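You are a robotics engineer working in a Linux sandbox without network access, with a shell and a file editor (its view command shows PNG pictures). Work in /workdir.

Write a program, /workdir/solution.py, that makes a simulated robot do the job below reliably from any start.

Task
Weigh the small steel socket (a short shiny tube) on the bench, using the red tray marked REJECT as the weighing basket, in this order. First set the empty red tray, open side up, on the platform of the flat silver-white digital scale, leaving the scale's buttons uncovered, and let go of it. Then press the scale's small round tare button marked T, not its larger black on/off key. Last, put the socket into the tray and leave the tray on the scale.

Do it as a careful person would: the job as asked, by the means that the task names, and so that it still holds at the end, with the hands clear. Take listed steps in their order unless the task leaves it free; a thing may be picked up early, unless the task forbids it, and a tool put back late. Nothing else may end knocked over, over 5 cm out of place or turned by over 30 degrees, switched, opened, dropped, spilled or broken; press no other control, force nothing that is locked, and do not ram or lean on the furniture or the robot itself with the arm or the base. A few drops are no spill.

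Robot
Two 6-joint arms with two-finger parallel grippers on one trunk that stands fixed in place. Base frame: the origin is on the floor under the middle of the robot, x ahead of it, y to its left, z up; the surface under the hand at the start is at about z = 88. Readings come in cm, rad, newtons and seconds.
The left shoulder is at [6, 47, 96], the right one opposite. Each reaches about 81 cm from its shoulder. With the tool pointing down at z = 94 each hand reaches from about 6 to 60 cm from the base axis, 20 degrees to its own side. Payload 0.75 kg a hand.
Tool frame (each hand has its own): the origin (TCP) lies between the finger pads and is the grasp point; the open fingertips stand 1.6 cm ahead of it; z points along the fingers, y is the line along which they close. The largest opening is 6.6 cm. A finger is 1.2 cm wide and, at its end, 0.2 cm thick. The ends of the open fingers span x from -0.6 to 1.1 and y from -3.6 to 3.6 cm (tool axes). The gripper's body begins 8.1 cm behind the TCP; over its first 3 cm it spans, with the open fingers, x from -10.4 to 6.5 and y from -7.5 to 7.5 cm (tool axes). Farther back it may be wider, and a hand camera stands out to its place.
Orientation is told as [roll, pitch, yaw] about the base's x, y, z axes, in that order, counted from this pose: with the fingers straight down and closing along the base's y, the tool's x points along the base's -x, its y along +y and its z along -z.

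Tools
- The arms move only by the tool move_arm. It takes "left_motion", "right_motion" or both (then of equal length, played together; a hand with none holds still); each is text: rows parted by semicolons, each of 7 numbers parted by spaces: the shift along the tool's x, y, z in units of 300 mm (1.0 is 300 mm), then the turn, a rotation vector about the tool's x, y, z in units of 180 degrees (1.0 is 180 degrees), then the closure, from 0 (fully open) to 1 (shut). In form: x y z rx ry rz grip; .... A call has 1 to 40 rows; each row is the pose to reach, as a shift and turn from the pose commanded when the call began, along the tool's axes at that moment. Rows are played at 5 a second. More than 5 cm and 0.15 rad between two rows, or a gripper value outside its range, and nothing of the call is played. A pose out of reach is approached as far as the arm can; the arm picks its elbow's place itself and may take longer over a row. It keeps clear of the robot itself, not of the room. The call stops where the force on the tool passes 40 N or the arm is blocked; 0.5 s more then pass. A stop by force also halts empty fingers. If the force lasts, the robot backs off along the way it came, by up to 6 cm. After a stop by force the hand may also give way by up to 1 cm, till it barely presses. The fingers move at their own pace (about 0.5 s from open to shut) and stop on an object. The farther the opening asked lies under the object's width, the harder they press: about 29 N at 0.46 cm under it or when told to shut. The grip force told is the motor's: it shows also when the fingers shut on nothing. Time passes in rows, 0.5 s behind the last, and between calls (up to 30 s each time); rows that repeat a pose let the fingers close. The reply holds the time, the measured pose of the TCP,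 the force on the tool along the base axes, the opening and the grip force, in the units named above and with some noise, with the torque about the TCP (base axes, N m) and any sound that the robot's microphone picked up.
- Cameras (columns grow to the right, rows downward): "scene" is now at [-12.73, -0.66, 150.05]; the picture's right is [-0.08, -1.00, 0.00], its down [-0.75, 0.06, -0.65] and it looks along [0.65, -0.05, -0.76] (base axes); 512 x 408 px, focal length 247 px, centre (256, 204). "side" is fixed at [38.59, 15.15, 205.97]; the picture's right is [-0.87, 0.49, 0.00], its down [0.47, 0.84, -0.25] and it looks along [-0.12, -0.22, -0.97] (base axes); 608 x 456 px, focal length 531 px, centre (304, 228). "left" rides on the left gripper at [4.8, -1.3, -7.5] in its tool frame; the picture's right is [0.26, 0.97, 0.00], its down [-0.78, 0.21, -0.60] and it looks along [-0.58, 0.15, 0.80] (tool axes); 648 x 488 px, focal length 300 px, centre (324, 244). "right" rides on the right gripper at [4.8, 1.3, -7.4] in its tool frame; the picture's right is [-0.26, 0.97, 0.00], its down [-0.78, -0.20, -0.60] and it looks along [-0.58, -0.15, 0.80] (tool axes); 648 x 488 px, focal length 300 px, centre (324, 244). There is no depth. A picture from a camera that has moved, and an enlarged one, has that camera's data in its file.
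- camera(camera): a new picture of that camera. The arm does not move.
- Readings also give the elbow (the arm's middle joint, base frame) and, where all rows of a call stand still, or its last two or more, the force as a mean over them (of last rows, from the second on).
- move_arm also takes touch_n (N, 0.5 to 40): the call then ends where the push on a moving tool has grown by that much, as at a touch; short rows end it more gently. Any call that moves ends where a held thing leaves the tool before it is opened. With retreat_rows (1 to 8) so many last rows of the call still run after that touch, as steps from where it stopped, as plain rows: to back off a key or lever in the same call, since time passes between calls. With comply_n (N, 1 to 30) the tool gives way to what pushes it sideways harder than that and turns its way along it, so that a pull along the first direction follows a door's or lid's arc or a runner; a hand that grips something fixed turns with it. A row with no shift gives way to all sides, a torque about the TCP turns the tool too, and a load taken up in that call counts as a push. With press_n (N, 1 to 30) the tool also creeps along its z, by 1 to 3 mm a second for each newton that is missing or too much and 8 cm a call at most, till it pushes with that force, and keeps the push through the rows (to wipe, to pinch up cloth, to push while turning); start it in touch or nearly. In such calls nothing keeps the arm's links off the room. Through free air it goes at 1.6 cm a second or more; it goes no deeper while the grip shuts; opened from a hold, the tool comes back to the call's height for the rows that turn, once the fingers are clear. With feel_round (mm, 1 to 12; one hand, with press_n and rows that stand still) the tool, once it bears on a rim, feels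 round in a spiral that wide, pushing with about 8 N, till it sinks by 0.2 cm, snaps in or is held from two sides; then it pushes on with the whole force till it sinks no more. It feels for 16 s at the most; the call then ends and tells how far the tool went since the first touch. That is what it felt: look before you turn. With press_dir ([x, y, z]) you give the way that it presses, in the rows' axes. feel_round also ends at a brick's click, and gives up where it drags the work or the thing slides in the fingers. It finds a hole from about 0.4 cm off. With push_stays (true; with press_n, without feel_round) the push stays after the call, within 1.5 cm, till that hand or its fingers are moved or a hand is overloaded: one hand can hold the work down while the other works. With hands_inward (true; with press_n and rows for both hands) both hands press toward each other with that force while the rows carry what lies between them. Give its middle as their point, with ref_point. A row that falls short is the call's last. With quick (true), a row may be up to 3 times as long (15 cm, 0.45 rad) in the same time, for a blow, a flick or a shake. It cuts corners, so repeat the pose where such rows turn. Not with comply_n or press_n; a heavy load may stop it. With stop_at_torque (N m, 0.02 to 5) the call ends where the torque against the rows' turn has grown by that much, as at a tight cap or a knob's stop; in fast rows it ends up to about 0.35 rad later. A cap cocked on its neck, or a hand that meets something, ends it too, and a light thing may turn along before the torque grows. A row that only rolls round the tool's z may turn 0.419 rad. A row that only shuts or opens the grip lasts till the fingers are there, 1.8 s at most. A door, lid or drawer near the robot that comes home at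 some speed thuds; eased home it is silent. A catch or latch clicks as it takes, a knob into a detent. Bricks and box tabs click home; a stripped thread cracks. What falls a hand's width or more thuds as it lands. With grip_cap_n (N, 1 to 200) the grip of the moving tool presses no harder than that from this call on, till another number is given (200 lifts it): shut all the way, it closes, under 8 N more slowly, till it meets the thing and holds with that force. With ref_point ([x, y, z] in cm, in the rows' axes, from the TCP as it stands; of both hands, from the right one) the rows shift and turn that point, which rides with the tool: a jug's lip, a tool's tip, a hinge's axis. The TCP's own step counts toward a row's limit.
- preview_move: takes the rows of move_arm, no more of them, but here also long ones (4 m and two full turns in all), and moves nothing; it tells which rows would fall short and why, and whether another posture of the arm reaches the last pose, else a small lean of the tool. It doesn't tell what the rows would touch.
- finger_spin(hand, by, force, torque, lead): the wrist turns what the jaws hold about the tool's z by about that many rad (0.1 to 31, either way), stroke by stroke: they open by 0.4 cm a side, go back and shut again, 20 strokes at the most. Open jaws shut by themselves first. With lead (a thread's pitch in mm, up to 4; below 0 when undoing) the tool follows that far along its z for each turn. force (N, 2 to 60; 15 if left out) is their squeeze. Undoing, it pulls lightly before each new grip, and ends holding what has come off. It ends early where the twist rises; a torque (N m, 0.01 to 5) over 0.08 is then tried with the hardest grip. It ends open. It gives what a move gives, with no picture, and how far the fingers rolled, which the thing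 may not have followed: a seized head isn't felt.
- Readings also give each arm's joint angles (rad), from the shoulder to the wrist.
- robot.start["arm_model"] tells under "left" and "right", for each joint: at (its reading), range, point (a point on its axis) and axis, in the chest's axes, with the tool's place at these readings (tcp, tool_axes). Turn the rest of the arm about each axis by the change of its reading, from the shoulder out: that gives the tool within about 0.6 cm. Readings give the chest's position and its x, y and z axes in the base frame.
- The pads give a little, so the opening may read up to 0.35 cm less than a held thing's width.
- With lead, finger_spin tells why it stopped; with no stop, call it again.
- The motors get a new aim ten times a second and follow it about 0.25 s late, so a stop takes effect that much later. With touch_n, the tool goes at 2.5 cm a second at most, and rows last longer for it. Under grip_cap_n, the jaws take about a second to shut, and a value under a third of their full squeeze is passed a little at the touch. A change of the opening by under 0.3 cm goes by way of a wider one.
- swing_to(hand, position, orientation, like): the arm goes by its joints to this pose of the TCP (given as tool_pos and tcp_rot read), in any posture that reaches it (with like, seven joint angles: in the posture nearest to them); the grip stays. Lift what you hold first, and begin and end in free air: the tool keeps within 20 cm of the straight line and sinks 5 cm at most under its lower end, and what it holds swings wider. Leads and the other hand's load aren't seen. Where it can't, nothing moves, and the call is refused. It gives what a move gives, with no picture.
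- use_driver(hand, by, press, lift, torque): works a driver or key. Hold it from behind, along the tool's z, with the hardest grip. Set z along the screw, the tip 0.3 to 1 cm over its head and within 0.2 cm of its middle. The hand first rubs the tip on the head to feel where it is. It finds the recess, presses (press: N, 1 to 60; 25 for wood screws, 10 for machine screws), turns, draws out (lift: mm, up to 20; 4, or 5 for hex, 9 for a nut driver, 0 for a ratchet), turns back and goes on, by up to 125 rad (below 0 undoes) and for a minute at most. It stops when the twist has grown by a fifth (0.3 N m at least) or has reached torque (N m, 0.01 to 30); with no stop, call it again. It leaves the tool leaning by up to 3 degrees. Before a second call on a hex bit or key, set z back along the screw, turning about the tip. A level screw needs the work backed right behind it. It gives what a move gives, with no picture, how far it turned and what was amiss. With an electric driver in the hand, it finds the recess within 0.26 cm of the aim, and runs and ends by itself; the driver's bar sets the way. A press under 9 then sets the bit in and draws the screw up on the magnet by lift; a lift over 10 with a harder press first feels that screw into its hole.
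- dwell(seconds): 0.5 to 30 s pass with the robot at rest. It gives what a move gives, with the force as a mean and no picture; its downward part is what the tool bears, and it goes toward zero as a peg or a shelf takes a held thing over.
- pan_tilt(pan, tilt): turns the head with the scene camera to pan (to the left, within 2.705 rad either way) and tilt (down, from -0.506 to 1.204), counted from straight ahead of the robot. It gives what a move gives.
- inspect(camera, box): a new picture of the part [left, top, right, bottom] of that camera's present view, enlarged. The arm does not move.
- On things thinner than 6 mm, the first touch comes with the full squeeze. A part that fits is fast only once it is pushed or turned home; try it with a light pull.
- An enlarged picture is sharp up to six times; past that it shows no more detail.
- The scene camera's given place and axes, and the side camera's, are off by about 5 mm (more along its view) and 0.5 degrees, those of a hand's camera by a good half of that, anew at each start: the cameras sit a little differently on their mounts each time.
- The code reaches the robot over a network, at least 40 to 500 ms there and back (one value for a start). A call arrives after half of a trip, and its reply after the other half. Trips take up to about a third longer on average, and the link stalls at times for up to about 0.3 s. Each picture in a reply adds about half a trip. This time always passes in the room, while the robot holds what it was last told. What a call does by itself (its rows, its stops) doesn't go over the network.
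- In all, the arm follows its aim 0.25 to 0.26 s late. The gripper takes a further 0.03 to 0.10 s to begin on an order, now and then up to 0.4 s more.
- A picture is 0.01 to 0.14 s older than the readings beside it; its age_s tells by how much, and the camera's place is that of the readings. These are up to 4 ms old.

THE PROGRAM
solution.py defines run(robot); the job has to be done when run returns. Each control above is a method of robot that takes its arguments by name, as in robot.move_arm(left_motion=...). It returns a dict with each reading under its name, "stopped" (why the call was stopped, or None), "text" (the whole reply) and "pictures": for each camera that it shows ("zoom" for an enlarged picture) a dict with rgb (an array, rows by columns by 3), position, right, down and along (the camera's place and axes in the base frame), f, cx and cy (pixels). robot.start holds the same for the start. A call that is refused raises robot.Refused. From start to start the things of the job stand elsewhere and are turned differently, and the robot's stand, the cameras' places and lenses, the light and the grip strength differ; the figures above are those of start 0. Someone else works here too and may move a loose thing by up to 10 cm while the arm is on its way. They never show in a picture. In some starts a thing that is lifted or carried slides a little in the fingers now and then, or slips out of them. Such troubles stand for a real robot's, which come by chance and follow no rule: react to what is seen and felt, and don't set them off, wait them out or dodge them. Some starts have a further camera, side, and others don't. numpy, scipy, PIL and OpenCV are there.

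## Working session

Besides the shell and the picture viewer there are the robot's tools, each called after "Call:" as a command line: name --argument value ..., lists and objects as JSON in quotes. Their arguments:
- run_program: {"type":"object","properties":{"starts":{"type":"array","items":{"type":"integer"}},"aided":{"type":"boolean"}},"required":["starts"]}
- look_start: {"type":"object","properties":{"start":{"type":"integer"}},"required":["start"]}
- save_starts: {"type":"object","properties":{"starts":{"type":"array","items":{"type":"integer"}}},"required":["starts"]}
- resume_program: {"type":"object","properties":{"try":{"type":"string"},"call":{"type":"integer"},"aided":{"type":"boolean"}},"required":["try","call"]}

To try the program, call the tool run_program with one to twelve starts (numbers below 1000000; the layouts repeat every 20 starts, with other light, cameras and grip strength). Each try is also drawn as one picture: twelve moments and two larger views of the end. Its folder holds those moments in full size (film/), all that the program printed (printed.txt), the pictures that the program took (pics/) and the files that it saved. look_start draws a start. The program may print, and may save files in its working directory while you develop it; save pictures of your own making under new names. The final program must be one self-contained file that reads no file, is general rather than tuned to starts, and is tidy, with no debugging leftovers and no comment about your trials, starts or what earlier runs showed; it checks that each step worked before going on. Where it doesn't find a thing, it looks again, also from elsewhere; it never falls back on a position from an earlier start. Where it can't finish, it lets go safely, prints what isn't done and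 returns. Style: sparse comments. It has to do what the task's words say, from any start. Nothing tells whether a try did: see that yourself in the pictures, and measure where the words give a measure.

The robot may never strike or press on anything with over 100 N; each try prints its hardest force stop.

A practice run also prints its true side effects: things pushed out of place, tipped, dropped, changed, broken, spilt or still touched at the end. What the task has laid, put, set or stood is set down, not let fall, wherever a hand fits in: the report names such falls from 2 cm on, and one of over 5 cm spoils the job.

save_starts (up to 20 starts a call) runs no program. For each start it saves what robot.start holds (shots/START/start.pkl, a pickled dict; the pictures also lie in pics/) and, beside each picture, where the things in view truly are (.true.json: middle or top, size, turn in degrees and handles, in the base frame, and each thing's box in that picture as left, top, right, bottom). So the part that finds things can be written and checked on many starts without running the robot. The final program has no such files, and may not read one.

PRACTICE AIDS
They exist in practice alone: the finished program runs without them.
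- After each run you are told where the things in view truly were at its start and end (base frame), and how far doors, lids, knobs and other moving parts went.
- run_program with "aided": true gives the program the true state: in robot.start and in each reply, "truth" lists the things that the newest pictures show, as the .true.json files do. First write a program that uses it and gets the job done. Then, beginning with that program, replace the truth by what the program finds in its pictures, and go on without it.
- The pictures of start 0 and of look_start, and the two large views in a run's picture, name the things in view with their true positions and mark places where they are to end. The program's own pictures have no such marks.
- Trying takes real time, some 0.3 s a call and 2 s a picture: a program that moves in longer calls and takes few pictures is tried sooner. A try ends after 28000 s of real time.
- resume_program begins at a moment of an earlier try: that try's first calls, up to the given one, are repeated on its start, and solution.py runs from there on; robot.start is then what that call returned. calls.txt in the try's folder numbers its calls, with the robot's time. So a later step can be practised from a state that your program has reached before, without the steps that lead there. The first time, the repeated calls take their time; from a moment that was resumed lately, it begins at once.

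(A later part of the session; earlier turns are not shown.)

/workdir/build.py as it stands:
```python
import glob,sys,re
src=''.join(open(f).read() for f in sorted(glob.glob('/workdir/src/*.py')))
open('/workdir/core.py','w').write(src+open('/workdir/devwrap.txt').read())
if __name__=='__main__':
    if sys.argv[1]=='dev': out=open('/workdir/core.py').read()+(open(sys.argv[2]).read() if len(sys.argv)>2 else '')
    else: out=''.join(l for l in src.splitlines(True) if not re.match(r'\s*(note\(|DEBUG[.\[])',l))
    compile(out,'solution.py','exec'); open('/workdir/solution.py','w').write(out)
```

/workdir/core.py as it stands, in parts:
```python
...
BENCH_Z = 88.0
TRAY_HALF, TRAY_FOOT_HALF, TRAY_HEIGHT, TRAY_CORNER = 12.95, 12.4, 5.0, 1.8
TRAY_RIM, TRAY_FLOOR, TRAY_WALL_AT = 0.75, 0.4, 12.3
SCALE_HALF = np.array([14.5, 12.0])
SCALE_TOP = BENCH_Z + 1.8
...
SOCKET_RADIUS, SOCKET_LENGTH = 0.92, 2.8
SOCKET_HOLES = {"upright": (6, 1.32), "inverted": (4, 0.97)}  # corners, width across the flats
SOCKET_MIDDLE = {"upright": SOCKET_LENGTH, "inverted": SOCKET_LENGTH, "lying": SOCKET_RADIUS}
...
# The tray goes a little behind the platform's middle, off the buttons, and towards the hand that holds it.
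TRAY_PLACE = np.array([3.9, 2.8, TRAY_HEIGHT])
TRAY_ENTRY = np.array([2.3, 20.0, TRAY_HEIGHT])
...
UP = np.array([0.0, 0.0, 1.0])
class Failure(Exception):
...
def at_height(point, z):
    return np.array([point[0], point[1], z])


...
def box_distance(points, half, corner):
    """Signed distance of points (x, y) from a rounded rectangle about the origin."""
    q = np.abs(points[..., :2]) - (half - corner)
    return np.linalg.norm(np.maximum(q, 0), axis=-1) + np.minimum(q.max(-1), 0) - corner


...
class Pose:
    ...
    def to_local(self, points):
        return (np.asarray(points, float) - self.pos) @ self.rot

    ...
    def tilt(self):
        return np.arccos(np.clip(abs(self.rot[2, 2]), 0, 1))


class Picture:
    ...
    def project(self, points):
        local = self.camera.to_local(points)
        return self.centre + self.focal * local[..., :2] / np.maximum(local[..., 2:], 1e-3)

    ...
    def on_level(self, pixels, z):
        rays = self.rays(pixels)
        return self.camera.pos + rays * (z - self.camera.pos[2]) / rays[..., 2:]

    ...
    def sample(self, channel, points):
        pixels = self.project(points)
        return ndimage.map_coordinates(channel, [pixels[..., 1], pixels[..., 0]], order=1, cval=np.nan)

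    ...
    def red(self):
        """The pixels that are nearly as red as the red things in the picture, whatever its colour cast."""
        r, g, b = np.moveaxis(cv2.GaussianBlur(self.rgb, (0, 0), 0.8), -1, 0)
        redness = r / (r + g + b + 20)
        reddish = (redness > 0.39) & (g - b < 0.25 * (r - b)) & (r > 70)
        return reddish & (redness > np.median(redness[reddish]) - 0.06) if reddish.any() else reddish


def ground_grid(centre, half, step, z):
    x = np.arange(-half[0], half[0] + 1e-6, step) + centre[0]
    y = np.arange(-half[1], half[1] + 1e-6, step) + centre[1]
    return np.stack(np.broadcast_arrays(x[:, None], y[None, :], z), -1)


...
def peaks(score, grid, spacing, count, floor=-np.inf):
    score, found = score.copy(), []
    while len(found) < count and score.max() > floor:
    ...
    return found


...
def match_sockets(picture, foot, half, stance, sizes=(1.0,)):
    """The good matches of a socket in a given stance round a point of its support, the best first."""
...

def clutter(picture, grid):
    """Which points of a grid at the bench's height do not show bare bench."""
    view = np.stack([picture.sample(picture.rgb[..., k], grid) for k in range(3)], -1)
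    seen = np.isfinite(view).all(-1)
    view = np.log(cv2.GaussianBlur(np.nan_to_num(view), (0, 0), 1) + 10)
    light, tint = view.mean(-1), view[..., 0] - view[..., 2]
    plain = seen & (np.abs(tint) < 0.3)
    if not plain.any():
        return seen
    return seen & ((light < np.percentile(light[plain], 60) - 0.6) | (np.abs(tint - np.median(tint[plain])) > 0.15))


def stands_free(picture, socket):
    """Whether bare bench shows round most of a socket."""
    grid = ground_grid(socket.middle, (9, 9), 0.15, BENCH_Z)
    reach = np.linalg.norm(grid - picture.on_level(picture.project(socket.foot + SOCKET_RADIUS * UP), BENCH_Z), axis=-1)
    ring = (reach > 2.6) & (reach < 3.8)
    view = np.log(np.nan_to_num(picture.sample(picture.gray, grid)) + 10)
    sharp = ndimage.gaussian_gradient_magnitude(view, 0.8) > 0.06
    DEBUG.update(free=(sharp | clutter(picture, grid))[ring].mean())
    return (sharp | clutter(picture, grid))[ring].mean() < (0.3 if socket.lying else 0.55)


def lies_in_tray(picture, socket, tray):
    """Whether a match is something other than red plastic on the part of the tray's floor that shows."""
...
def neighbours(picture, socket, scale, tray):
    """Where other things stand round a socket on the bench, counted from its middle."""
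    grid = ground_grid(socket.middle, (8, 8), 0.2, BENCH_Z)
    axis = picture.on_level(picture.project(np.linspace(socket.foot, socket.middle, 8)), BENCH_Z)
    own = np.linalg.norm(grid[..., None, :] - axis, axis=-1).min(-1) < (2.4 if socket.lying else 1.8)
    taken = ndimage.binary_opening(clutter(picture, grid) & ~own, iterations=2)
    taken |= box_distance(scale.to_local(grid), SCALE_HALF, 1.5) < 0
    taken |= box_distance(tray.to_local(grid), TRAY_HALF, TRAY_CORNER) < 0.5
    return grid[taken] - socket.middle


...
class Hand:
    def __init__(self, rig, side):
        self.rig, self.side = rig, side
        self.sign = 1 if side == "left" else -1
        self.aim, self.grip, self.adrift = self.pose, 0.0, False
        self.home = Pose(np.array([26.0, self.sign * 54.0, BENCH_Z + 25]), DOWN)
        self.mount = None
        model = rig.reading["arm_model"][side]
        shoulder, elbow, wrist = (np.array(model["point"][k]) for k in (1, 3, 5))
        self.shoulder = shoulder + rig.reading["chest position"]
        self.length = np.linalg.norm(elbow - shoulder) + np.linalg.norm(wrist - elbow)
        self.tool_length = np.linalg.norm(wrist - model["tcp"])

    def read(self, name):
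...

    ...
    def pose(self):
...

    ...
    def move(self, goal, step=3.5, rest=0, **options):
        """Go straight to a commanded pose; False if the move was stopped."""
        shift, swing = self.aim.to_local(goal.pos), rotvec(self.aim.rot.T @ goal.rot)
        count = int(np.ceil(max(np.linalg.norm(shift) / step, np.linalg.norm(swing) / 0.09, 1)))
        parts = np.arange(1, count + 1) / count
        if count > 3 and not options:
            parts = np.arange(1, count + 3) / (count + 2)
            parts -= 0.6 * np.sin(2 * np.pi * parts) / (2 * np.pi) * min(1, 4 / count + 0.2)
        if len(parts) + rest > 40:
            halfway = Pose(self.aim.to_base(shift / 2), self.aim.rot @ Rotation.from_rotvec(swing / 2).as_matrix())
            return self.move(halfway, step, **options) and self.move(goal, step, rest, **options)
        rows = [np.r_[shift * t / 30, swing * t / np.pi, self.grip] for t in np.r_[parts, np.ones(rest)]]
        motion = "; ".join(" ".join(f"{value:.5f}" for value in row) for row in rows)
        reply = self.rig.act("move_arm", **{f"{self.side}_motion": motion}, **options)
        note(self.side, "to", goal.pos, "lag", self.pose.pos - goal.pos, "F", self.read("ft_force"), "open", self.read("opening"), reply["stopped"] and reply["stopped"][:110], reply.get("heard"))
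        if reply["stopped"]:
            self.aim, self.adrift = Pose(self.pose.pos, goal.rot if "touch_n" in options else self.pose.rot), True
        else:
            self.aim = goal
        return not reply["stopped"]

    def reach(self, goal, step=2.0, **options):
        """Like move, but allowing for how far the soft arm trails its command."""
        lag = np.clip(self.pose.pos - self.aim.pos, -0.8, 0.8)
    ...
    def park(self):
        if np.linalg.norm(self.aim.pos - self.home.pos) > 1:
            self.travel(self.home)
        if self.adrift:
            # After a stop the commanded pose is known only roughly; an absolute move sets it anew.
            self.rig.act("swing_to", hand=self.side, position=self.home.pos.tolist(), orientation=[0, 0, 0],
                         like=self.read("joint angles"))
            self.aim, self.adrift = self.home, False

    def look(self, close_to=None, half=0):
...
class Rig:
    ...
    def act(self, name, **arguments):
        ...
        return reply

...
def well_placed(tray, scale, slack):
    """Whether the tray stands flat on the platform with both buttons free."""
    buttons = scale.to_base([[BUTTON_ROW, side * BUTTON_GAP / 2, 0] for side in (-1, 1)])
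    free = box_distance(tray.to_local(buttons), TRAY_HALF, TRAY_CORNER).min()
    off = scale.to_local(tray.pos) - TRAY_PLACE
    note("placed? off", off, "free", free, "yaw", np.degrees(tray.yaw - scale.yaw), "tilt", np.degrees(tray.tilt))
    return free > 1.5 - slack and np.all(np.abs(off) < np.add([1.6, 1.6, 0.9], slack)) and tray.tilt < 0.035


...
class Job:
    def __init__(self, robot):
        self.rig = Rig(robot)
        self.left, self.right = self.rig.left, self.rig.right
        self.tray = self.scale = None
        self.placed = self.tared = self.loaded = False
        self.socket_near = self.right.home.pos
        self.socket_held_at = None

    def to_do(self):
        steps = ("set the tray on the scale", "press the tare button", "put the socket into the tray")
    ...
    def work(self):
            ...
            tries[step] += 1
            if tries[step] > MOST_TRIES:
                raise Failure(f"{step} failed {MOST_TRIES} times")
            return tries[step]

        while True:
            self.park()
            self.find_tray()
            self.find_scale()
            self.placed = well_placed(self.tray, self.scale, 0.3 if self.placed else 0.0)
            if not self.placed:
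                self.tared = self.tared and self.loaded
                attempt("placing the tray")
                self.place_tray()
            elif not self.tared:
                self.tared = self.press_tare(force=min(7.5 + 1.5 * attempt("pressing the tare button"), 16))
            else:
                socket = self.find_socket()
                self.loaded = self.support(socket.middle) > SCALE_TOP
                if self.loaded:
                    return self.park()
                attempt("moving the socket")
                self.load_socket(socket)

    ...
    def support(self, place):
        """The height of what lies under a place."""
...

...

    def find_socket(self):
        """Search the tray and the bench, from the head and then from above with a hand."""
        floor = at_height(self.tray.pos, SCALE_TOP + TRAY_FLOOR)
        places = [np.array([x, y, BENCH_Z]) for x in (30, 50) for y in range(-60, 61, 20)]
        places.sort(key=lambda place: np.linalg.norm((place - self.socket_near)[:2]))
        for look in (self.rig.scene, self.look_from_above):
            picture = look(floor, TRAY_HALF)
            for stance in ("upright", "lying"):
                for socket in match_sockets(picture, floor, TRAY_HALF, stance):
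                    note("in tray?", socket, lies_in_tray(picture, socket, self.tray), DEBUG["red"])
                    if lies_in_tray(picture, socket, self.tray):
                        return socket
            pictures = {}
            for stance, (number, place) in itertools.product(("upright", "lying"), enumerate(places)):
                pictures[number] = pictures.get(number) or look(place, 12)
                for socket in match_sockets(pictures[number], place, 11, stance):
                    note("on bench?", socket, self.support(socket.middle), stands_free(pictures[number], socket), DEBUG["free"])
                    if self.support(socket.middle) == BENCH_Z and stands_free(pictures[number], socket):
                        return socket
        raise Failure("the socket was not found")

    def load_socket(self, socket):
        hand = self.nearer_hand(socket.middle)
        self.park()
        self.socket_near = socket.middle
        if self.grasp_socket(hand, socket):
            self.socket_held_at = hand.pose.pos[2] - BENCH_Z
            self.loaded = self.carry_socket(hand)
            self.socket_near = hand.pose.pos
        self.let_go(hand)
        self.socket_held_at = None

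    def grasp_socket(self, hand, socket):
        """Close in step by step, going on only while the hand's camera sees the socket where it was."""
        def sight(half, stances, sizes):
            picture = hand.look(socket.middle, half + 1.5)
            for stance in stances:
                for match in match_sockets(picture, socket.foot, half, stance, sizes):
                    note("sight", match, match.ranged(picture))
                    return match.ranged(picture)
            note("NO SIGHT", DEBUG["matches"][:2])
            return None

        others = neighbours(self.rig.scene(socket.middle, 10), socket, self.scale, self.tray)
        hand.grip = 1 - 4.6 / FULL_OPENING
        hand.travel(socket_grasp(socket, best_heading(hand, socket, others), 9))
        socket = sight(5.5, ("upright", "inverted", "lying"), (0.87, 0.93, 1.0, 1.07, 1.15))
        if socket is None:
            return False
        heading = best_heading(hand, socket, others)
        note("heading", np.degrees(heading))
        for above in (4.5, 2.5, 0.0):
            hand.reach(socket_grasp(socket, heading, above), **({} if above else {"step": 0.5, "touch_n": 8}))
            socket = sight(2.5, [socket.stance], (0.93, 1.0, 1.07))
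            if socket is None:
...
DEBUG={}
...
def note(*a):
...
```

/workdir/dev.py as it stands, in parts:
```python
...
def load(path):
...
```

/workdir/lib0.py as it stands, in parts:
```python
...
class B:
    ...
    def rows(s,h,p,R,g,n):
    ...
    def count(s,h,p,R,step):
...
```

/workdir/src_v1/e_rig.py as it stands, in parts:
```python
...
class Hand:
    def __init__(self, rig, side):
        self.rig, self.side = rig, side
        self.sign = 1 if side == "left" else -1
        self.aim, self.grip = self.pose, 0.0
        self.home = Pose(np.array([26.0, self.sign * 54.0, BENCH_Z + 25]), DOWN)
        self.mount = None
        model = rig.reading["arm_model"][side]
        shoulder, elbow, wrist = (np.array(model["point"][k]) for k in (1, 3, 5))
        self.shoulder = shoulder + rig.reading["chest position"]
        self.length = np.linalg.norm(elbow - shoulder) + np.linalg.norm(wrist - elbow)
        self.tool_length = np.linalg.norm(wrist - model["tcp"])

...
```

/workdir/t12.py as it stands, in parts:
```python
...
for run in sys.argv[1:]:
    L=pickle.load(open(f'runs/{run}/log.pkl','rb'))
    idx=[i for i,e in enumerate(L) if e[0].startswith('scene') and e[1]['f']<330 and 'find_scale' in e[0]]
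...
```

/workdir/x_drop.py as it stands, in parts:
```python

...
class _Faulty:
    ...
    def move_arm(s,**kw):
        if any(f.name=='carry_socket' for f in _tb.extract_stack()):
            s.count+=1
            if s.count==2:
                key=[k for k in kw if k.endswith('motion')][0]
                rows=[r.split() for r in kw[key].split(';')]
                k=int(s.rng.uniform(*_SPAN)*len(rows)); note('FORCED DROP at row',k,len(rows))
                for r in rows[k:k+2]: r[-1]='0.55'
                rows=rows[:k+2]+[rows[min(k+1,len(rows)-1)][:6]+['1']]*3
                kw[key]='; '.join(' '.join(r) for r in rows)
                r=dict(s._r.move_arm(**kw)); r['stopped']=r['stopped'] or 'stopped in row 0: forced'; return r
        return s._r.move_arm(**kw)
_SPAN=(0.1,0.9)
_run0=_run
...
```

View /workdir/pics/m.png

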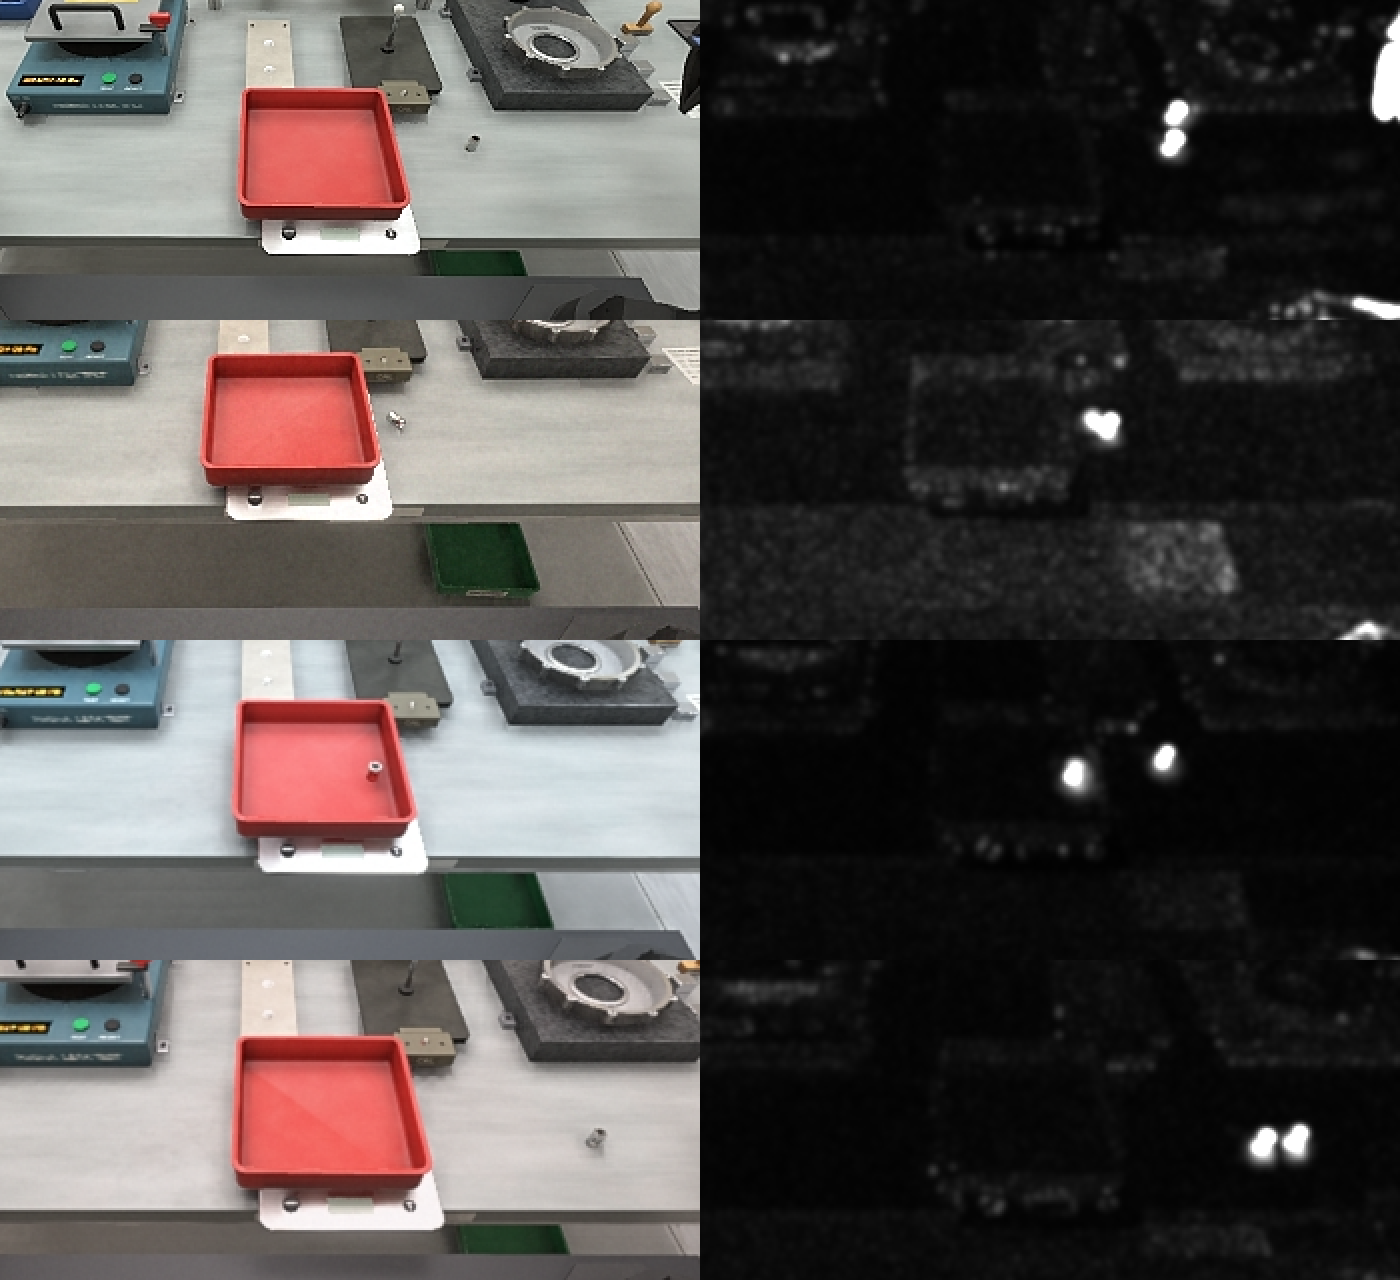

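```bash
cd /workdir && python3 - <<'E'
def sub(p,a,b):
    s=open(p).read(); assert s.count(a)==1,(p,a,s.count(a)); open(p,'w').write(s.replace(a,b))
p='src/e_rig.py'
sub(p,"self.aim, self.grip, self.adrift = self.pose, 0.0, False","self.aim, self.grip = self.pose, 0.0")
sub(p,"""        if reply["stopped"]:
            self.aim, self.adrift = Pose(self.pose.pos, goal.rot if "touch_n" in options else self.pose.rot), True
        else:
            self.aim = goal
        return not reply["stopped"]
""","""        self.aim = goal
        if reply["stopped"]:
            self.aim = Pose(self.pose.pos, goal.rot if "touch_n" in options else self.pose.rot)
        return not reply["stopped"]
""")
sub(p,"""        if self.adrift:
            # After a stop the commanded pose is known only roughly; an absolute move sets it anew.
            self.rig.act("swing_to", hand=self.side, position=self.home.pos.tolist(), orientation=[0, 0, 0],
                         like=self.read("joint angles"))
            self.aim, self.adrift = self.home, False
""","""            # Stops leave the commanded pose known only roughly; an absolute move sets it anew.
            self.rig.act("swing_to", hand=self.side, position=self.home.pos.tolist(), orientation=[0, 0, 0],
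                         like=self.read("joint angles"))
""")
sub('src/a_base.py',"TRAY_PLACE = np.array([3.9, 2.8,","TRAY_PLACE = np.array([4.1, 2.8,")
p='src/d2_socket.py'
sub(p,"(0.3 if socket.lying else 0.55)","(0.15 if socket.lying else 0.55)")
sub(p,'''def clutter(picture, grid):''','''def changed_places(before, now):
    """The small spots of the bench in which two pictures from the head differ."""
    grid = ground_grid((40, 0), (22, 66), 0.3, BENCH_Z + 1.1)
    change = np.nan_to_num(np.log((now.sample(now.gray, grid) + 10) / (before.sample(before.gray, grid) + 10)))
    change = np.sqrt(ndimage.gaussian_filter((change - np.median(change)) ** 2, 2.5))
    small = ndimage.uniform_filter((change > 0.15) * 1.0, 40) < 0.35
    DEBUG.update(change=change, small=small)
    return peaks(change * small, grid, 3, 6, 0.15)


def clutter(picture, grid):''')
sub(p,"""    \"\"\"Where other things stand round a socket on the bench, counted from its middle.\"\"\"""","""    \"\"\"Where other things stand round a socket, counted from its middle.\"\"\"""")
sub(p,"""    taken |= box_distance(scale.to_local(grid), SCALE_HALF, 1.5) < 0
""","""    if socket.foot[2] < SCALE_TOP - 1:
        taken |= box_distance(scale.to_local(grid), SCALE_HALF, 1.5) < 0
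""")
p='src/f_job.py'
s=open(p).read()
a=s.index("    def find_socket(self):"); b=s.index("    def load_socket(")
s=s[:a]+'''    def find_socket(self):
        """Search from the head, and then from above with a hand."""
        self.first_view = self.first_view or self.rig.wide
        for look in (self.rig.scene, self.look_from_above):
            socket = self.socket_in_tray(look) or self.socket_moved(look) or self.socket_on_bench(look)
            if socket:
                return socket
        raise Failure("the socket was not found")

    def socket_in_tray(self, look):
        floor = at_height(self.tray.pos, SCALE_TOP + TRAY_FLOOR)
        picture = look(floor, TRAY_HALF)
        for stance in STANCES:
            for socket in match_sockets(picture, floor, TRAY_HALF, stance):
                note("in tray?", socket, lies_in_tray(picture, socket, self.tray), DEBUG["red"])
                if lies_in_tray(picture, socket, self.tray):
                    return socket
        return None

    def socket_moved(self, look):
        """Look at the spots that have changed since the first search."""
        for place in changed_places(self.first_view, self.rig.wide):
            foot = self.rig.wide.on_level(self.rig.wide.project(place), self.support(place) + 1.1) - 1.1 * UP
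            note("changed", place, foot)
            if self.support(foot) <= SCALE_TOP:
                picture = look(foot, 6)
                for stance in STANCES:
                    for socket in match_sockets(picture, foot, 2.0, stance):
                        note("moved", socket)
                        return socket
        return None

    def socket_on_bench(self, look):
        places = [np.array([x, y, BENCH_Z]) for x in (30, 50) for y in range(-60, 61, 20)]
        places.sort(key=lambda place: np.linalg.norm((place - self.socket_near)[:2]))
        pictures = {}
        for stance, (number, place) in itertools.product(("upright", "lying"), enumerate(places)):
            pictures[number] = pictures.get(number) or look(place, 12)
            for socket in match_sockets(pictures[number], place, 11, stance):
                note("on bench?", socket, self.support(socket.middle), stands_free(pictures[number], socket), DEBUG["free"])
                if self.support(socket.middle) == BENCH_Z and stands_free(pictures[number], socket):
                    return socket
        return None

'''+s[b:]
open(p,'w').write(s)
sub(p,"self.socket_held_at = hand.pose.pos[2] - BENCH_Z","self.socket_held_at = hand.pose.pos[2] - socket.foot[2]")
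sub(p,"""        self.socket_held_at = None

    def to_do""","""        self.socket_held_at = self.first_view = None

    def to_do""")
sub(p,'sight(5.5, ("upright", "inverted", "lying"), (0.87','sight(5.5, STANCES, (0.87')
sub(p,"free > 1.5 - slack","free > 1.35 - slack")
sub(p,"0.3 if self.placed else 0.0","0.15 if self.placed else 0.0")
sub('src/a_base.py','SOCKET_HOLES =','STANCES = ("upright", "inverted", "lying")\nSOCKET_HOLES =')
E
python3 build.py dev; cat > t13.py <<'E'
import pickle,sys,glob
from core import *
for d in sorted(sum([glob.glob('runs/'+a+'*') for a in sys.argv[1:]],[])):
    L=pickle.load(open(d+'/log.pkl','rb'))
    fs=[i for i,e in enumerate(L) if 'find_socket' in e[0]]
    idx=[i for i,e in enumerate(L) if e[0].startswith('scene') and e[1]['f']<330 and 'find_scale' in e[0] and i>fs[0]-3]
    a=Picture(L[idx[0]][1]); o=[]
    for i in idx[1:4]:
        pl=changed_places(a,Picture(L[i][1])); g=ground_grid((40,0),(22,66),0.3,0)
        o.append(' '.join(f"({p[0]:.0f},{p[1]:.0f}){DEBUG['change'][int(round((p[0]-18)/.3)),int(round((p[1]+66)/.3))]:.2f}" for p in pl))
    print(d[5:],' | '.join(o))
E
python3 t13.py 009 012 013
```

```text
009_start20 (43,-54)0.85 (34,-20)0.52 (41,-52)0.43 (37,-20)0.26
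009_start21 (29,-33)0.72 (42,-8)0.54 (27,-32)0.46 (39,-8)0.38
009_start24 (55,-35)0.74 (41,-7)0.51 (52,-34)0.47 (44,-7)0.29
009_start25 (46,-38)0.69 (42,-11)0.42 (43,-36)0.33 (45,-12)0.18
009_start26 (50,-27)0.58 (50,-24)0.43 (47,-26)0.36 | (50,-27)0.58 (49,-24)0.43 (47,-26)0.36 | (50,-27)0.60 (47,-26)0.43 (47,-10)0.36 (50,-8)0.16
009_start27 (49,-43)0.95 (37,-16)0.67 (46,-41)0.42 (34,-16)0.42
009_start28 (50,-32)0.71 (47,-14)0.48 (48,-31)0.38 (50,-14)0.33
009_start30 (38,-8)0.62 (42,-25)0.45 (35,-8)0.39 (39,-24)0.37
012_start22 (41,-51)0.83 (44,-20)0.54 (39,-49)0.45 (41,-19)0.40
012_start32 (33,-44)0.57 (35,-12)0.49 (30,-42)0.41 (38,-12)0.25
012_start33 (52,-32)0.69 (42,-11)0.51 (32,4)0.44 (54,3)0.42 (49,-31)0.36 (51,3)0.35
012_start34 (46,-36)0.47 (42,-45)0.42 (39,-43)0.32 (44,-35)0.30 | (46,-36)0.47 (40,-14)0.45 (44,-35)0.29
012_start35 (31,-34)0.71 (43,-11)0.59 (28,-33)0.43 (40,-11)0.39
012_start37 (45,-35)0.77 (41,-8)0.49 (42,-34)0.43 (38,-8)0.37
012_start38 (40,-46)0.66 (41,-9)0.52 (38,-44)0.34
012_start39 (40,-48)0.78 (40,-42)0.58 (38,-46)0.39 (38,-41)0.34 | (40,-48)0.78 (41,-13)0.47 (38,-46)0.40 (44,-14)0.30 (28,-14)0.23
013_start0 (44,-52)0.77 (50,-49)0.44 (41,-50)0.42 (48,-47)0.35 | (44,-52)0.76 (49,-47)0.69 (41,-50)0.43 (47,-45)0.38 | (44,-52)0.76 (35,-18)0.45 (41,-50)0.43 (38,-18)0.30
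013_start12 (34,-47)0.56 (34,-52)0.41 (31,-44)0.37 (32,-50)0.34 | (34,-48)0.51 (32,-45)0.33 (31,-48)0.18 (35,-45)0.18 | (34,-47)0.57 (35,-14)0.44 (31,-44)0.37 (38,-15)0.18
013_start14 (42,-20)0.48 (46,-35)0.42 (48,-37)0.32 (45,-21)0.21
013_start3 (44,-41)0.39 (41,-38)0.20 | (44,-41)0.46 (38,-41)0.44 (36,-39)0.34 (41,-39)0.34 | (44,-41)0.45 (41,-12)0.37 (41,-39)0.33 (44,-12)0.17
013_start5 (45,-35)0.61 (46,-38)0.54 (42,-34)0.29 (43,-38)0.24 | (46,-38)0.55 (42,-12)0.38 (43,-37)0.35 (45,-13)0.19
013_start7 (42,-41)0.91 (50,-44)0.87 (40,-39)0.41 (47,-43)0.39 | (50,-44)0.88 (32,-27)0.42 (47,-43)0.39 (35,-27)0.36 (54,-36)0.19 | (50,-44)0.88 (32,-27)0.41 (47,-43)0.39 (35,-27)0.36
```

```bash
cd /workdir && python3 - <<'E'
def sub(p,a,b):
    s=open(p).read(); assert s.count(a)==1,(p,a,s.count(a)); open(p,'w').write(s.replace(a,b))
p='src/d2_socket.py'
s=open(p).read(); a=s.index('def changed_places'); b=s.index('def clutter')
s=s[:a]+'''def changed_places(before, now):
    """The small spots outside the tray in which two pictures from the head differ."""
    grid = ground_grid((40, 0), (22, 66), 0.3, BENCH_Z + 1.1)
    old, new = (picture.sample(np.where(ndimage.binary_dilation(picture.red()), np.nan, picture.gray), grid)
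                for picture in (before, now))
    change = np.log((new + 10) / (old + 10))
    change = np.sqrt(ndimage.gaussian_filter(np.nan_to_num(change - np.nanmedian(change)) ** 2, 2.5))
    small = ndimage.uniform_filter((change > 0.15) * 1.0, 40) < 0.35
    DEBUG.update(change=change, small=small)
    return peaks(change * small, grid, 4.5, 6, 0.15)


'''+s[b:]
open(p,'w').write(s)
sub('src/f_job.py',"match_sockets(picture, foot, 2.0, stance)","match_sockets(picture, foot, 2.5, stance)")
s=open('x_drop.py').read()
s=s.replace("""                for r in rows[k:k+2]""","""                tilt=s.rng.normal(size=2); tilt*=_TILT/np.linalg.norm(tilt); kw['quick']=True
                for i,r in enumerate(rows):
                    for j in (0,1): r[3+j]=f'{float(r[3+j])+tilt[j]/np.pi*min(1,(i+1)/max(k,2)):.5f}'
                for r in rows[k:k+2]""").replace("_SPAN=(0.1,0.9)","_SPAN=(0.25,0.85); _TILT=0.45")
open('x_drop.py','w').write(s)
E
python3 build.py dev x_drop.py; python3 t13.py 009 012 013
```

```text
009_start20 (43,-54)0.85 (40,-50)0.27
009_start21 (29,-33)0.72
009_start24 (55,-35)0.74 (51,-34)0.25
009_start25 (46,-38)0.69
009_start26 (50,-27)0.58 (50,-23)0.20 (46,-25)0.18 | (50,-27)0.58 (50,-23)0.20 (46,-25)0.18 | (50,-27)0.60 (46,-25)0.22
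009_start27 (49,-43)0.95 (45,-41)0.25
009_start28 (50,-32)0.71 (46,-30)0.20
009_start30 (42,-25)0.45
012_start22 (41,-51)0.83 (38,-49)0.23
012_start32 (33,-44)0.57 (29,-41)0.18
012_start33 (52,-32)0.69 (30,-5)0.36 (30,-19)0.34 (31,-10)0.34 (30,-14)0.21 (48,-30)0.21
012_start34 (46,-36)0.47 (42,-45)0.42 | (46,-36)0.47
012_start35 (31,-34)0.71 (27,-32)0.16
012_start37 (45,-35)0.77 (41,-33)0.21
012_start38 (40,-46)0.66
012_start39 (40,-48)0.78 (40,-42)0.58 (36,-46)0.18 (36,-40)0.18 | (40,-48)0.78 (28,-14)0.23 (36,-46)0.19
013_start0 (44,-52)0.77 (50,-49)0.44 (47,-46)0.23 (40,-49)0.23 | (44,-52)0.76 (49,-47)0.69 (46,-44)0.23 (40,-49)0.23 | (44,-52)0.76 (40,-49)0.23
013_start12 (34,-47)0.56 (34,-52)0.41 (30,-44)0.18 (30,-50)0.16 | (34,-48)0.51 (32,-44)0.32 | (34,-47)0.57 (30,-44)0.18
013_start14 (46,-35)0.42
013_start3 (44,-41)0.39 (41,-38)0.16 | (44,-41)0.46 (38,-41)0.44 | (44,-41)0.45
013_start5 (45,-35)0.61 (46,-40)0.20 | (46,-38)0.55
013_start7 (42,-41)0.91 (50,-44)0.87 (38,-39)0.23 (47,-41)0.19 | (50,-44)0.88 (32,-28)0.39 (46,-42)0.25 (54,-36)0.19 | (50,-44)0.88 (32,-28)0.39 (46,-42)0.25
```

Call:
run_program --starts '[7,1,4,6,8,10,15,17]'

```text
start 7: the program ran to its end; ended at 116 s after 94 calls; force stops 0; side effects: none; picture: runs/014_start7/film.png
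truly, at the start (base frame, cm): parts tray middle [33.6, 23.0, 90.5], turned 13.0 degrees; parts scale pan top [34.5, -12.5, 89.8], turned -90.0 degrees; parts scale tare button middle [21.6, -20.3, 89.9], slid to -0.0 (shut 0.0, open 0.2); socket middle [47.8, -41.5, 89.4], turned 124.0 degrees; parts scale middle [32.7, -12.5, 88.9], turned -90.0 degrees; scale power key middle [21.6, -4.7, 90.1], slid to -0.0 (shut 0.0, open 0.3); tester reset button middle [52.2, 23.0, 94.4], slid to -0.0 (shut 0.0, open 0.3); lid latch middle [60.0, 18.8, 101.2], turned to 0.0 degrees (shut 0.0, open 95.0); leak test button middle [52.2, 28.0, 94.4], slid to -0.0 (shut 0.0, open 0.3); calibration pallet middle [62.8, -27.5, 95.3], turned -90.0 degrees
truly, at the end (base frame, cm): parts tray middle [36.8, -9.7, 92.3], turned 0.0 degrees; parts scale pan top [34.5, -12.5, 89.8], turned -90.0 degrees; parts scale tare button middle [21.6, -20.3, 89.9], slid to -0.0 (shut 0.0, open 0.2); socket middle [38.3, -18.7, 91.0], turned -9.0 degrees; tester power switch middle [47.4, 44.2, 90.8], turned to 40.0 degrees (shut -40.0, open 40.0); leak test button middle [52.2, 28.0, 94.4], slid to -0.0 (shut 0.0, open 0.3); cast housing middle [62.8, -60.0, 94.7], turned -90.0 degrees; setting block middle [53.0, -78.5, 89.0], turned -94.0 degrees; tester reset button middle [52.2, 23.0, 94.4], slid to -0.0 (shut 0.0, open 0.3)
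truly, parts that move: parts scale tare button slides from 0 (shut) to 2 (open) mm: -0 at the start, -0 to 2 on the way, -0 at the end; scale power key slides from 0 (shut) to 3 (open) mm: -0 at the start, -0 to -0 on the way, -0 at the end; tester reset button slides from 0 (shut) to 3 (open) mm: -0 at the start, -0 to -0 on the way, -0 at the end; lid latch turns from 0 (shut) to 95 (open) degrees: 0 at the start, 0 to 0 on the way, 0 at the end; leak test button slides from 0 (shut) to 3 (open) mm: -0 at the start, -0 to -0 on the way, -0 at the end; tester power switch turns from -40 (shut) to 40 (open) degrees: 40 at the start, 40 to 40 on the way, 40 at the end; leak tester lid turns from 0 (shut) to 100 (open) degrees: -0 at the start, -0 to -0 on the way, -0 at the end; probe plunger slides from 0 (shut) to 60 (open) mm: -0 at the start, -0 to -0 on the way, -0 at the end
Done: the tray is on the scale, the scale was tared and the socket is in the tray.

start 1: the program ran to its end; ended at 207 s after 192 calls; force stops 2, the hardest at 52 N; side effects: none; picture: runs/014_start1/film.png
truly, at the start (base frame, cm): parts tray middle [38.4, 22.5, 90.5], turned 10.0 degrees; parts scale pan top [39.5, -7.5, 89.8], turned -90.0 degrees; parts scale tare button middle [26.6, -15.3, 89.9], slid to -0.0 (shut 0.0, open 0.2); socket middle [28.6, -32.5, 89.4], turned 142.0 degrees; scale power key middle [26.6, 0.3, 90.1], slid to -0.0 (shut 0.0, open 0.3); parts scale middle [37.7, -7.5, 88.9], turned -90.0 degrees; tester reset button middle [57.2, 28.0, 94.4], slid to -0.0 (shut 0.0, open 0.3); leak test button middle [57.2, 33.0, 94.4], slid to -0.0 (shut 0.0, open 0.3); lid latch middle [65.0, 23.8, 101.2], turned to 0.0 degrees (shut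 0.0, open 95.0)
truly, at the end (base frame, cm): parts tray middle [41.6, -3.4, 92.3], turned 0.0 degrees; parts scale pan top [39.3, -7.7, 89.8], turned -89.0 degrees; parts scale tare button middle [26.5, -15.6, 89.9], slid to -0.0 (shut 0.0, open 0.2); socket middle [39.3, -6.8, 91.6], turned 50.0 degrees; tester power switch middle [52.4, 49.2, 90.8], turned to 40.0 degrees (shut -40.0, open 40.0); leak test button middle [57.2, 33.0, 94.4], slid to -0.0 (shut 0.0, open 0.3); setting block middle [58.0, -73.5, 89.0], turned -94.0 degrees
truly, parts that move: parts scale tare button slides from 0 (shut) to 2 (open) mm: -0 at the start, -0 to 2 on the way, -0 at the end; scale power key slides from 0 (shut) to 3 (open) mm: -0 at the start, -0 to -0 on the way, -0 at the end; tester reset button slides from 0 (shut) to 3 (open) mm: -0 at the start, -0 to -0 on the way, -0 at the end; leak test button slides from 0 (shut) to 3 (open) mm: -0 at the start, -0 to -0 on the way, -0 at the end; lid latch turns from 0 (shut) to 95 (open) degrees: 0 at the start, 0 to 0 on the way, 0 at the end; tester power switch turns from -40 (shut) to 40 (open) degrees: 40 at the start, 40 to 40 on the way, 40 at the end; leak tester lid turns from 0 (shut) to 100 (open) degrees: -0 at the start, -0 to -0 on the way, -0 at the end
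Done: the tray is on the scale, the scale was tared and the socket is in the tray.

start 4: the program ran to its end; ended at 140 s after 127 calls; force stops 0; side effects: none; picture: runs/014_start4/film.png
truly, at the start (base frame, cm): parts tray middle [39.3, 26.6, 90.5], turned 4.0 degrees; parts scale pan top [39.5, -7.5, 89.8], turned -90.0 degrees; parts scale tare button middle [26.6, -15.3, 89.9], slid to -0.0 (shut 0.0, open 0.2); socket middle [52.7, -35.2, 89.4], turned -127.0 degrees; scale power key middle [26.6, 0.3, 90.1], slid to -0.0 (shut 0.0, open 0.3); parts scale middle [37.7, -7.5, 88.9], turned -90.0 degrees; tester reset button middle [57.2, 28.0, 94.4], slid to -0.0 (shut 0.0, open 0.3); leak test button middle [57.2, 33.0, 94.4], slid to -0.0 (shut 0.0, open 0.3); lid latch middle [65.0, 23.8, 101.2], turned to 0.0 degrees (shut 0.0, open 95.0)
truly, at the end (base frame, cm): parts tray middle [41.5, -4.6, 92.3], turned 0.0 degrees; parts scale pan top [39.5, -7.5, 89.8], turned -90.0 degrees; parts scale tare button middle [26.6, -15.3, 89.9], slid to -0.0 (shut 0.0, open 0.2); socket middle [39.3, -8.7, 91.6], turned 99.0 degrees; tester power switch middle [52.4, 49.2, 90.8], turned to 40.0 degrees (shut -40.0, open 40.0); leak test button middle [57.2, 33.0, 94.4], slid to -0.0 (shut 0.0, open 0.3); setting block middle [58.0, -73.5, 89.0], turned -94.0 degrees
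truly, parts that move: parts scale tare button slides from 0 (shut) to 2 (open) mm: -0 at the start, -0 to 2 on the way, -0 at the end; scale power key slides from 0 (shut) to 3 (open) mm: -0 at the start, -0 to -0 on the way, -0 at the end; tester reset button slides from 0 (shut) to 3 (open) mm: -0 at the start, -0 to -0 on the way, -0 at the end; leak test button slides from 0 (shut) to 3 (open) mm: -0 at the start, -0 to -0 on the way, -0 at the end; lid latch turns from 0 (shut) to 95 (open) degrees: 0 at the start, 0 to 0 on the way, 0 at the end; tester power switch turns from -40 (shut) to 40 (open) degrees: 40 at the start, 40 to 40 on the way, 40 at the end; leak tester lid turns from 0 (shut) to 100 (open) degrees: -0 at the start, -0 to -0 on the way, -0 at the end; probe plunger slides from 0 (shut) to 60 (open) mm: -0 at the start, -0 to -0 on the way, -0 at the end
Done: the tray is on the scale, the scale was tared and the socket is in the tray.

start 6: the program ran to its end; ended at 397 s after 315 calls; force stops 0; side effects: none; picture: runs/014_start6/film.png
truly, at the start (base frame, cm): parts tray middle [44.4, 24.2, 90.5], turned 17.0 degrees; parts scale pan top [44.5, -7.5, 89.8], turned -90.0 degrees; parts scale tare button middle [31.6, -15.3, 89.9], slid to -0.0 (shut 0.0, open 0.2); socket middle [46.9, -25.0, 89.4], turned -138.0 degrees; scale power key middle [31.6, 0.3, 90.1], slid to -0.0 (shut 0.0, open 0.3); parts scale middle [42.7, -7.5, 88.9], turned -90.0 degrees; tester reset button middle [62.2, 28.0, 94.4], slid to -0.0 (shut 0.0, open 0.3)
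truly, at the end (base frame, cm): parts tray middle [46.6, -4.6, 92.3], turned 1.0 degrees; parts scale pan top [44.5, -7.5, 89.8], turned -90.0 degrees; parts scale tare button middle [31.6, -15.3, 89.9], slid to -0.0 (shut 0.0, open 0.2); socket middle [41.3, -18.9, 90.6], turned -108.0 degrees; tester power switch middle [57.4, 49.2, 90.8], turned to 40.0 degrees (shut -40.0, open 40.0)
truly, parts that move: parts scale tare button slides from 0 (shut) to 2 (open) mm: -0 at the start, -0 to 2 on the way, -0 at the end; scale power key slides from 0 (shut) to 3 (open) mm: -0 at the start, -0 to -0 on the way, -0 at the end; tester reset button slides from 0 (shut) to 3 (open) mm: -0 at the start, -0 to -0 on the way, -0 at the end; tester power switch turns from -40 (shut) to 40 (open) degrees: 40 at the start, 40 to 40 on the way, 40 at the end; leak test button slides from 0 (shut) to 3 (open) mm: -0 at the start, -0 to -0 on the way, -0 at the end; lid latch turns from 0 (shut) to 95 (open) degrees: 0 at the start, 0 to 0 on the way, 0 at the end; leak tester lid turns from 0 (shut) to 100 (open) degrees: -0 at the start, -0 to -0 on the way, -0 at the end
Stopped: moving the socket failed 8 times. Not done: put the socket into the tray.

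start 8: the program ran to its end; ended at 106 s after 109 calls; force stops 0; side effects: none; picture: runs/014_start8/film.png
truly, at the start (base frame, cm): parts tray middle [41.6, 16.3, 90.5], turned 85.0 degrees; parts scale pan top [44.5, -12.5, 89.8], turned -90.0 degrees; parts scale tare button middle [31.6, -20.3, 89.9], slid to -0.0 (shut 0.0, open 0.2); socket middle [47.6, -30.4, 89.4], turned -39.0 degrees; scale power key middle [31.6, -4.7, 90.1], slid to -0.0 (shut 0.0, open 0.3); parts scale middle [42.7, -12.5, 88.9], turned -90.0 degrees; tester reset button middle [62.2, 23.0, 94.4], slid to -0.0 (shut 0.0, open 0.3); leak test button middle [62.2, 28.0, 94.4], slid to -0.0 (shut 0.0, open 0.3); lid latch middle [70.0, 18.8, 101.2], turned to 0.0 degrees (shut 0.0, open 95.0)
truly, at the end (base frame, cm): parts tray middle [46.6, -9.7, 92.3], turned 90.0 degrees; parts scale pan top [44.5, -12.5, 89.8], turned -90.0 degrees; parts scale tare button middle [31.6, -20.3, 89.9], slid to -0.0 (shut 0.0, open 0.2); socket middle [49.0, -17.9, 91.0], turned 9.0 degrees; tester power switch middle [57.4, 44.2, 90.8], turned to 40.0 degrees (shut -40.0, open 40.0)
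truly, parts that move: parts scale tare button slides from 0 (shut) to 2 (open) mm: -0 at the start, -0 to 2 on the way, -0 at the end; scale power key slides from 0 (shut) to 3 (open) mm: -0 at the start, -0 to -0 on the way, -0 at the end; tester reset button slides from 0 (shut) to 3 (open) mm: -0 at the start, -0 to -0 on the way, -0 at the end; leak test button slides from 0 (shut) to 3 (open) mm: -0 at the start, -0 to -0 on the way, -0 at the end; lid latch turns from 0 (shut) to 95 (open) degrees: 0 at the start, 0 to 0 on the way, 0 at the end; tester power switch turns from -40 (shut) to 40 (open) degrees: 40 at the start, 40 to 40 on the way, 40 at the end; leak tester lid turns from 0 (shut) to 100 (open) degrees: -0 at the start, -0 to -0 on the way, -0 at the end
Done: the tray is on the scale, the scale was tared and the socket is in the tray.

start 10: the program ran to its end; ended at 169 s after 146 calls; force stops 0; side effects: none; picture: runs/014_start10/film.png
truly, at the start (base frame, cm): parts tray middle [34.1, 22.6, 90.5], turned -68.0 degrees; parts scale pan top [34.5, -7.5, 89.8], turned -90.0 degrees; parts scale tare button middle [21.6, -15.3, 89.9], slid to -0.0 (shut 0.0, open 0.2); socket middle [39.8, -24.7, 89.4], turned -171.0 degrees; parts scale middle [32.7, -7.5, 88.9], turned -90.0 degrees; scale power key middle [21.6, 0.3, 90.1], slid to -0.0 (shut 0.0, open 0.3); tester reset button middle [52.2, 28.0, 94.4], slid to -0.0 (shut 0.0, open 0.3); lid latch middle [60.0, 23.8, 101.2], turned to 0.0 degrees (shut 0.0, open 95.0); leak test button middle [52.2, 33.0, 94.4], slid to -0.0 (shut 0.0, open 0.3); calibration pallet middle [62.8, -22.5, 95.3], turned -90.0 degrees
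truly, at the end (base frame, cm): parts tray middle [36.6, -4.7, 92.3], turned -90.0 degrees; parts scale pan top [34.5, -7.5, 89.8], turned -90.0 degrees; parts scale tare button middle [21.6, -15.3, 89.9], slid to -0.0 (shut 0.0, open 0.2); socket middle [34.5, -7.2, 91.0], turned 56.0 degrees; tester power switch middle [47.4, 49.2, 90.8], turned to 40.0 degrees (shut -40.0, open 40.0); leak test button middle [52.2, 33.0, 94.4], slid to -0.0 (shut 0.0, open 0.3); setting block middle [53.0, -73.5, 89.0], turned -94.0 degrees; cast housing middle [62.8, -55.0, 94.7], turned -90.0 degrees
truly, parts that move: parts scale tare button slides from 0 (shut) to 2 (open) mm: -0 at the start, -0 to 2 on the way, -0 at the end; scale power key slides from 0 (shut) to 3 (open) mm: -0 at the start, -0 to -0 on the way, -0 at the end; tester reset button slides from 0 (shut) to 3 (open) mm: -0 at the start, -0 to -0 on the way, -0 at the end; lid latch turns from 0 (shut) to 95 (open) degrees: 0 at the start, 0 to 0 on the way, 0 at the end; leak test button slides from 0 (shut) to 3 (open) mm: -0 at the start, -0 to -0 on the way, -0 at the end; tester power switch turns from -40 (shut) to 40 (open) degrees: 40 at the start, 40 to 40 on the way, 40 at the end; leak tester lid turns from 0 (shut) to 100 (open) degrees: -0 at the start, -0 to -0 on the way, -0 at the end; probe plunger slides from 0 (shut) to 60 (open) mm: -0 at the start, -0 to -0 on the way, -0 at the end
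Done: the tray is on the scale, the scale was tared and the socket is in the tray.

start 15: the program ran to its end; ended at 193 s after 134 calls; force stops 0; side effects: socket on the floor; picture: runs/014_start15/film.png
truly, at the start (base frame, cm): parts tray middle [40.5, 24.1, 90.5], turned 93.0 degrees; parts scale pan top [39.5, -12.5, 89.8], turned -90.0 degrees; parts scale tare button middle [26.6, -20.3, 89.9], slid to -0.0 (shut 0.0, open 0.2); socket middle [29.4, -34.1, 89.4], turned 141.0 degrees; scale power key middle [26.6, -4.7, 90.1], slid to -0.0 (shut 0.0, open 0.3); parts scale middle [37.7, -12.5, 88.9], turned -90.0 degrees; tester reset button middle [57.2, 23.0, 94.4], slid to -0.0 (shut 0.0, open 0.3); leak test button middle [57.2, 28.0, 94.4], slid to -0.0 (shut 0.0, open 0.3); lid latch middle [65.0, 18.8, 101.2], turned to 0.0 degrees (shut 0.0, open 95.0)
truly, at the end (base frame, cm): parts tray middle [41.5, -9.0, 92.3], turned 89.0 degrees; parts scale pan top [39.5, -12.5, 89.8], turned -90.0 degrees; parts scale tare button middle [26.6, -20.3, 89.9], slid to -0.0 (shut 0.0, open 0.2); socket middle [-13.1, -23.3, 0.8], turned 30.0 degrees; tester power switch middle [52.4, 44.2, 90.8], turned to 40.0 degrees (shut -40.0, open 40.0); leak test button middle [57.2, 28.0, 94.4], slid to -0.0 (shut 0.0, open 0.3)
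truly, parts that move: parts scale tare button slides from 0 (shut) to 2 (open) mm: -0 at the start, -0 to 2 on the way, -0 at the end; scale power key slides from 0 (shut) to 3 (open) mm: -0 at the start, -0 to -0 on the way, -0 at the end; tester reset button slides from 0 (shut) to 3 (open) mm: -0 at the start, -0 to -0 on the way, -0 at the end; leak test button slides from 0 (shut) to 3 (open) mm: -0 at the start, -0 to -0 on the way, -0 at the end; lid latch turns from 0 (shut) to 95 (open) degrees: 0 at the start, 0 to 0 on the way, 0 at the end; tester power switch turns from -40 (shut) to 40 (open) degrees: 40 at the start, 40 to 40 on the way, 40 at the end; leak tester lid turns from 0 (shut) to 100 (open) degrees: -0 at the start, -0 to -0 on the way, -0 at the end; probe plunger slides from 0 (shut) to 60 (open) mm: -0 at the start, -0 to -0 on the way, -0 at the end
Stopped: the right hand cannot reach [ 43.   0. 108.]. Not done: put the socket into the tray.

start 17: the program ran to its end; ended at 144 s after 114 calls; force stops 0; side effects: none; picture: runs/014_start17/film.png
truly, at the start (base frame, cm): parts tray middle [37.5, 25.5, 90.5], turned 179.0 degrees; parts scale pan top [39.5, -7.5, 89.8], turned -90.0 degrees; parts scale tare button middle [26.6, -15.3, 89.9], slid to -0.0 (shut 0.0, open 0.2); socket middle [43.9, -34.3, 89.4], turned -152.0 degrees; scale power key middle [26.6, 0.3, 90.1], slid to -0.0 (shut 0.0, open 0.3); parts scale middle [37.7, -7.5, 88.9], turned -90.0 degrees; tester reset button middle [57.2, 28.0, 94.4], slid to -0.0 (shut 0.0, open 0.3); lid latch middle [65.0, 23.8, 101.2], turned to 0.0 degrees (shut 0.0, open 95.0); leak test button middle [57.2, 33.0, 94.4], slid to -0.0 (shut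 0.0, open 0.3)
truly, at the end (base frame, cm): parts tray middle [41.6, -4.8, 92.3], turned -180.0 degrees; parts scale pan top [39.5, -7.5, 89.8], turned -90.0 degrees; parts scale tare button middle [26.6, -15.3, 89.9], slid to -0.0 (shut 0.0, open 0.2); socket middle [39.6, -7.3, 91.6], turned -121.0 degrees; tester power switch middle [52.4, 49.2, 90.8], turned to 40.0 degrees (shut -40.0, open 40.0); setting block middle [58.0, -73.5, 89.0], turned -94.0 degrees
truly, parts that move: parts scale tare button slides from 0 (shut) to 2 (open) mm: -0 at the start, -0 to 2 on the way, -0 at the end; scale power key slides from 0 (shut) to 3 (open) mm: -0 at the start, -0 to -0 on the way, -0 at the end; tester reset button slides from 0 (shut) to 3 (open) mm: -0 at the start, -0 to -0 on the way, -0 at the end; lid latch turns from 0 (shut) to 95 (open) degrees: 0 at the start, 0 to 0 on the way, 0 at the end; leak test button slides from 0 (shut) to 3 (open) mm: -0 at the start, -0 to -0 on the way, -0 at the end; tester power switch turns from -40 (shut) to 40 (open) degrees: 40 at the start, 40 to 40 on the way, 40 at the end; leak tester lid turns from 0 (shut) to 100 (open) degrees: -0 at the start, -0 to -0 on the way, -0 at the end; probe plunger slides from 0 (shut) to 60 (open) mm: -0 at the start, -0 to -0 on the way, -0 at the end
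Done: the tray is on the scale, the scale was tared and the socket is in the tray.
```

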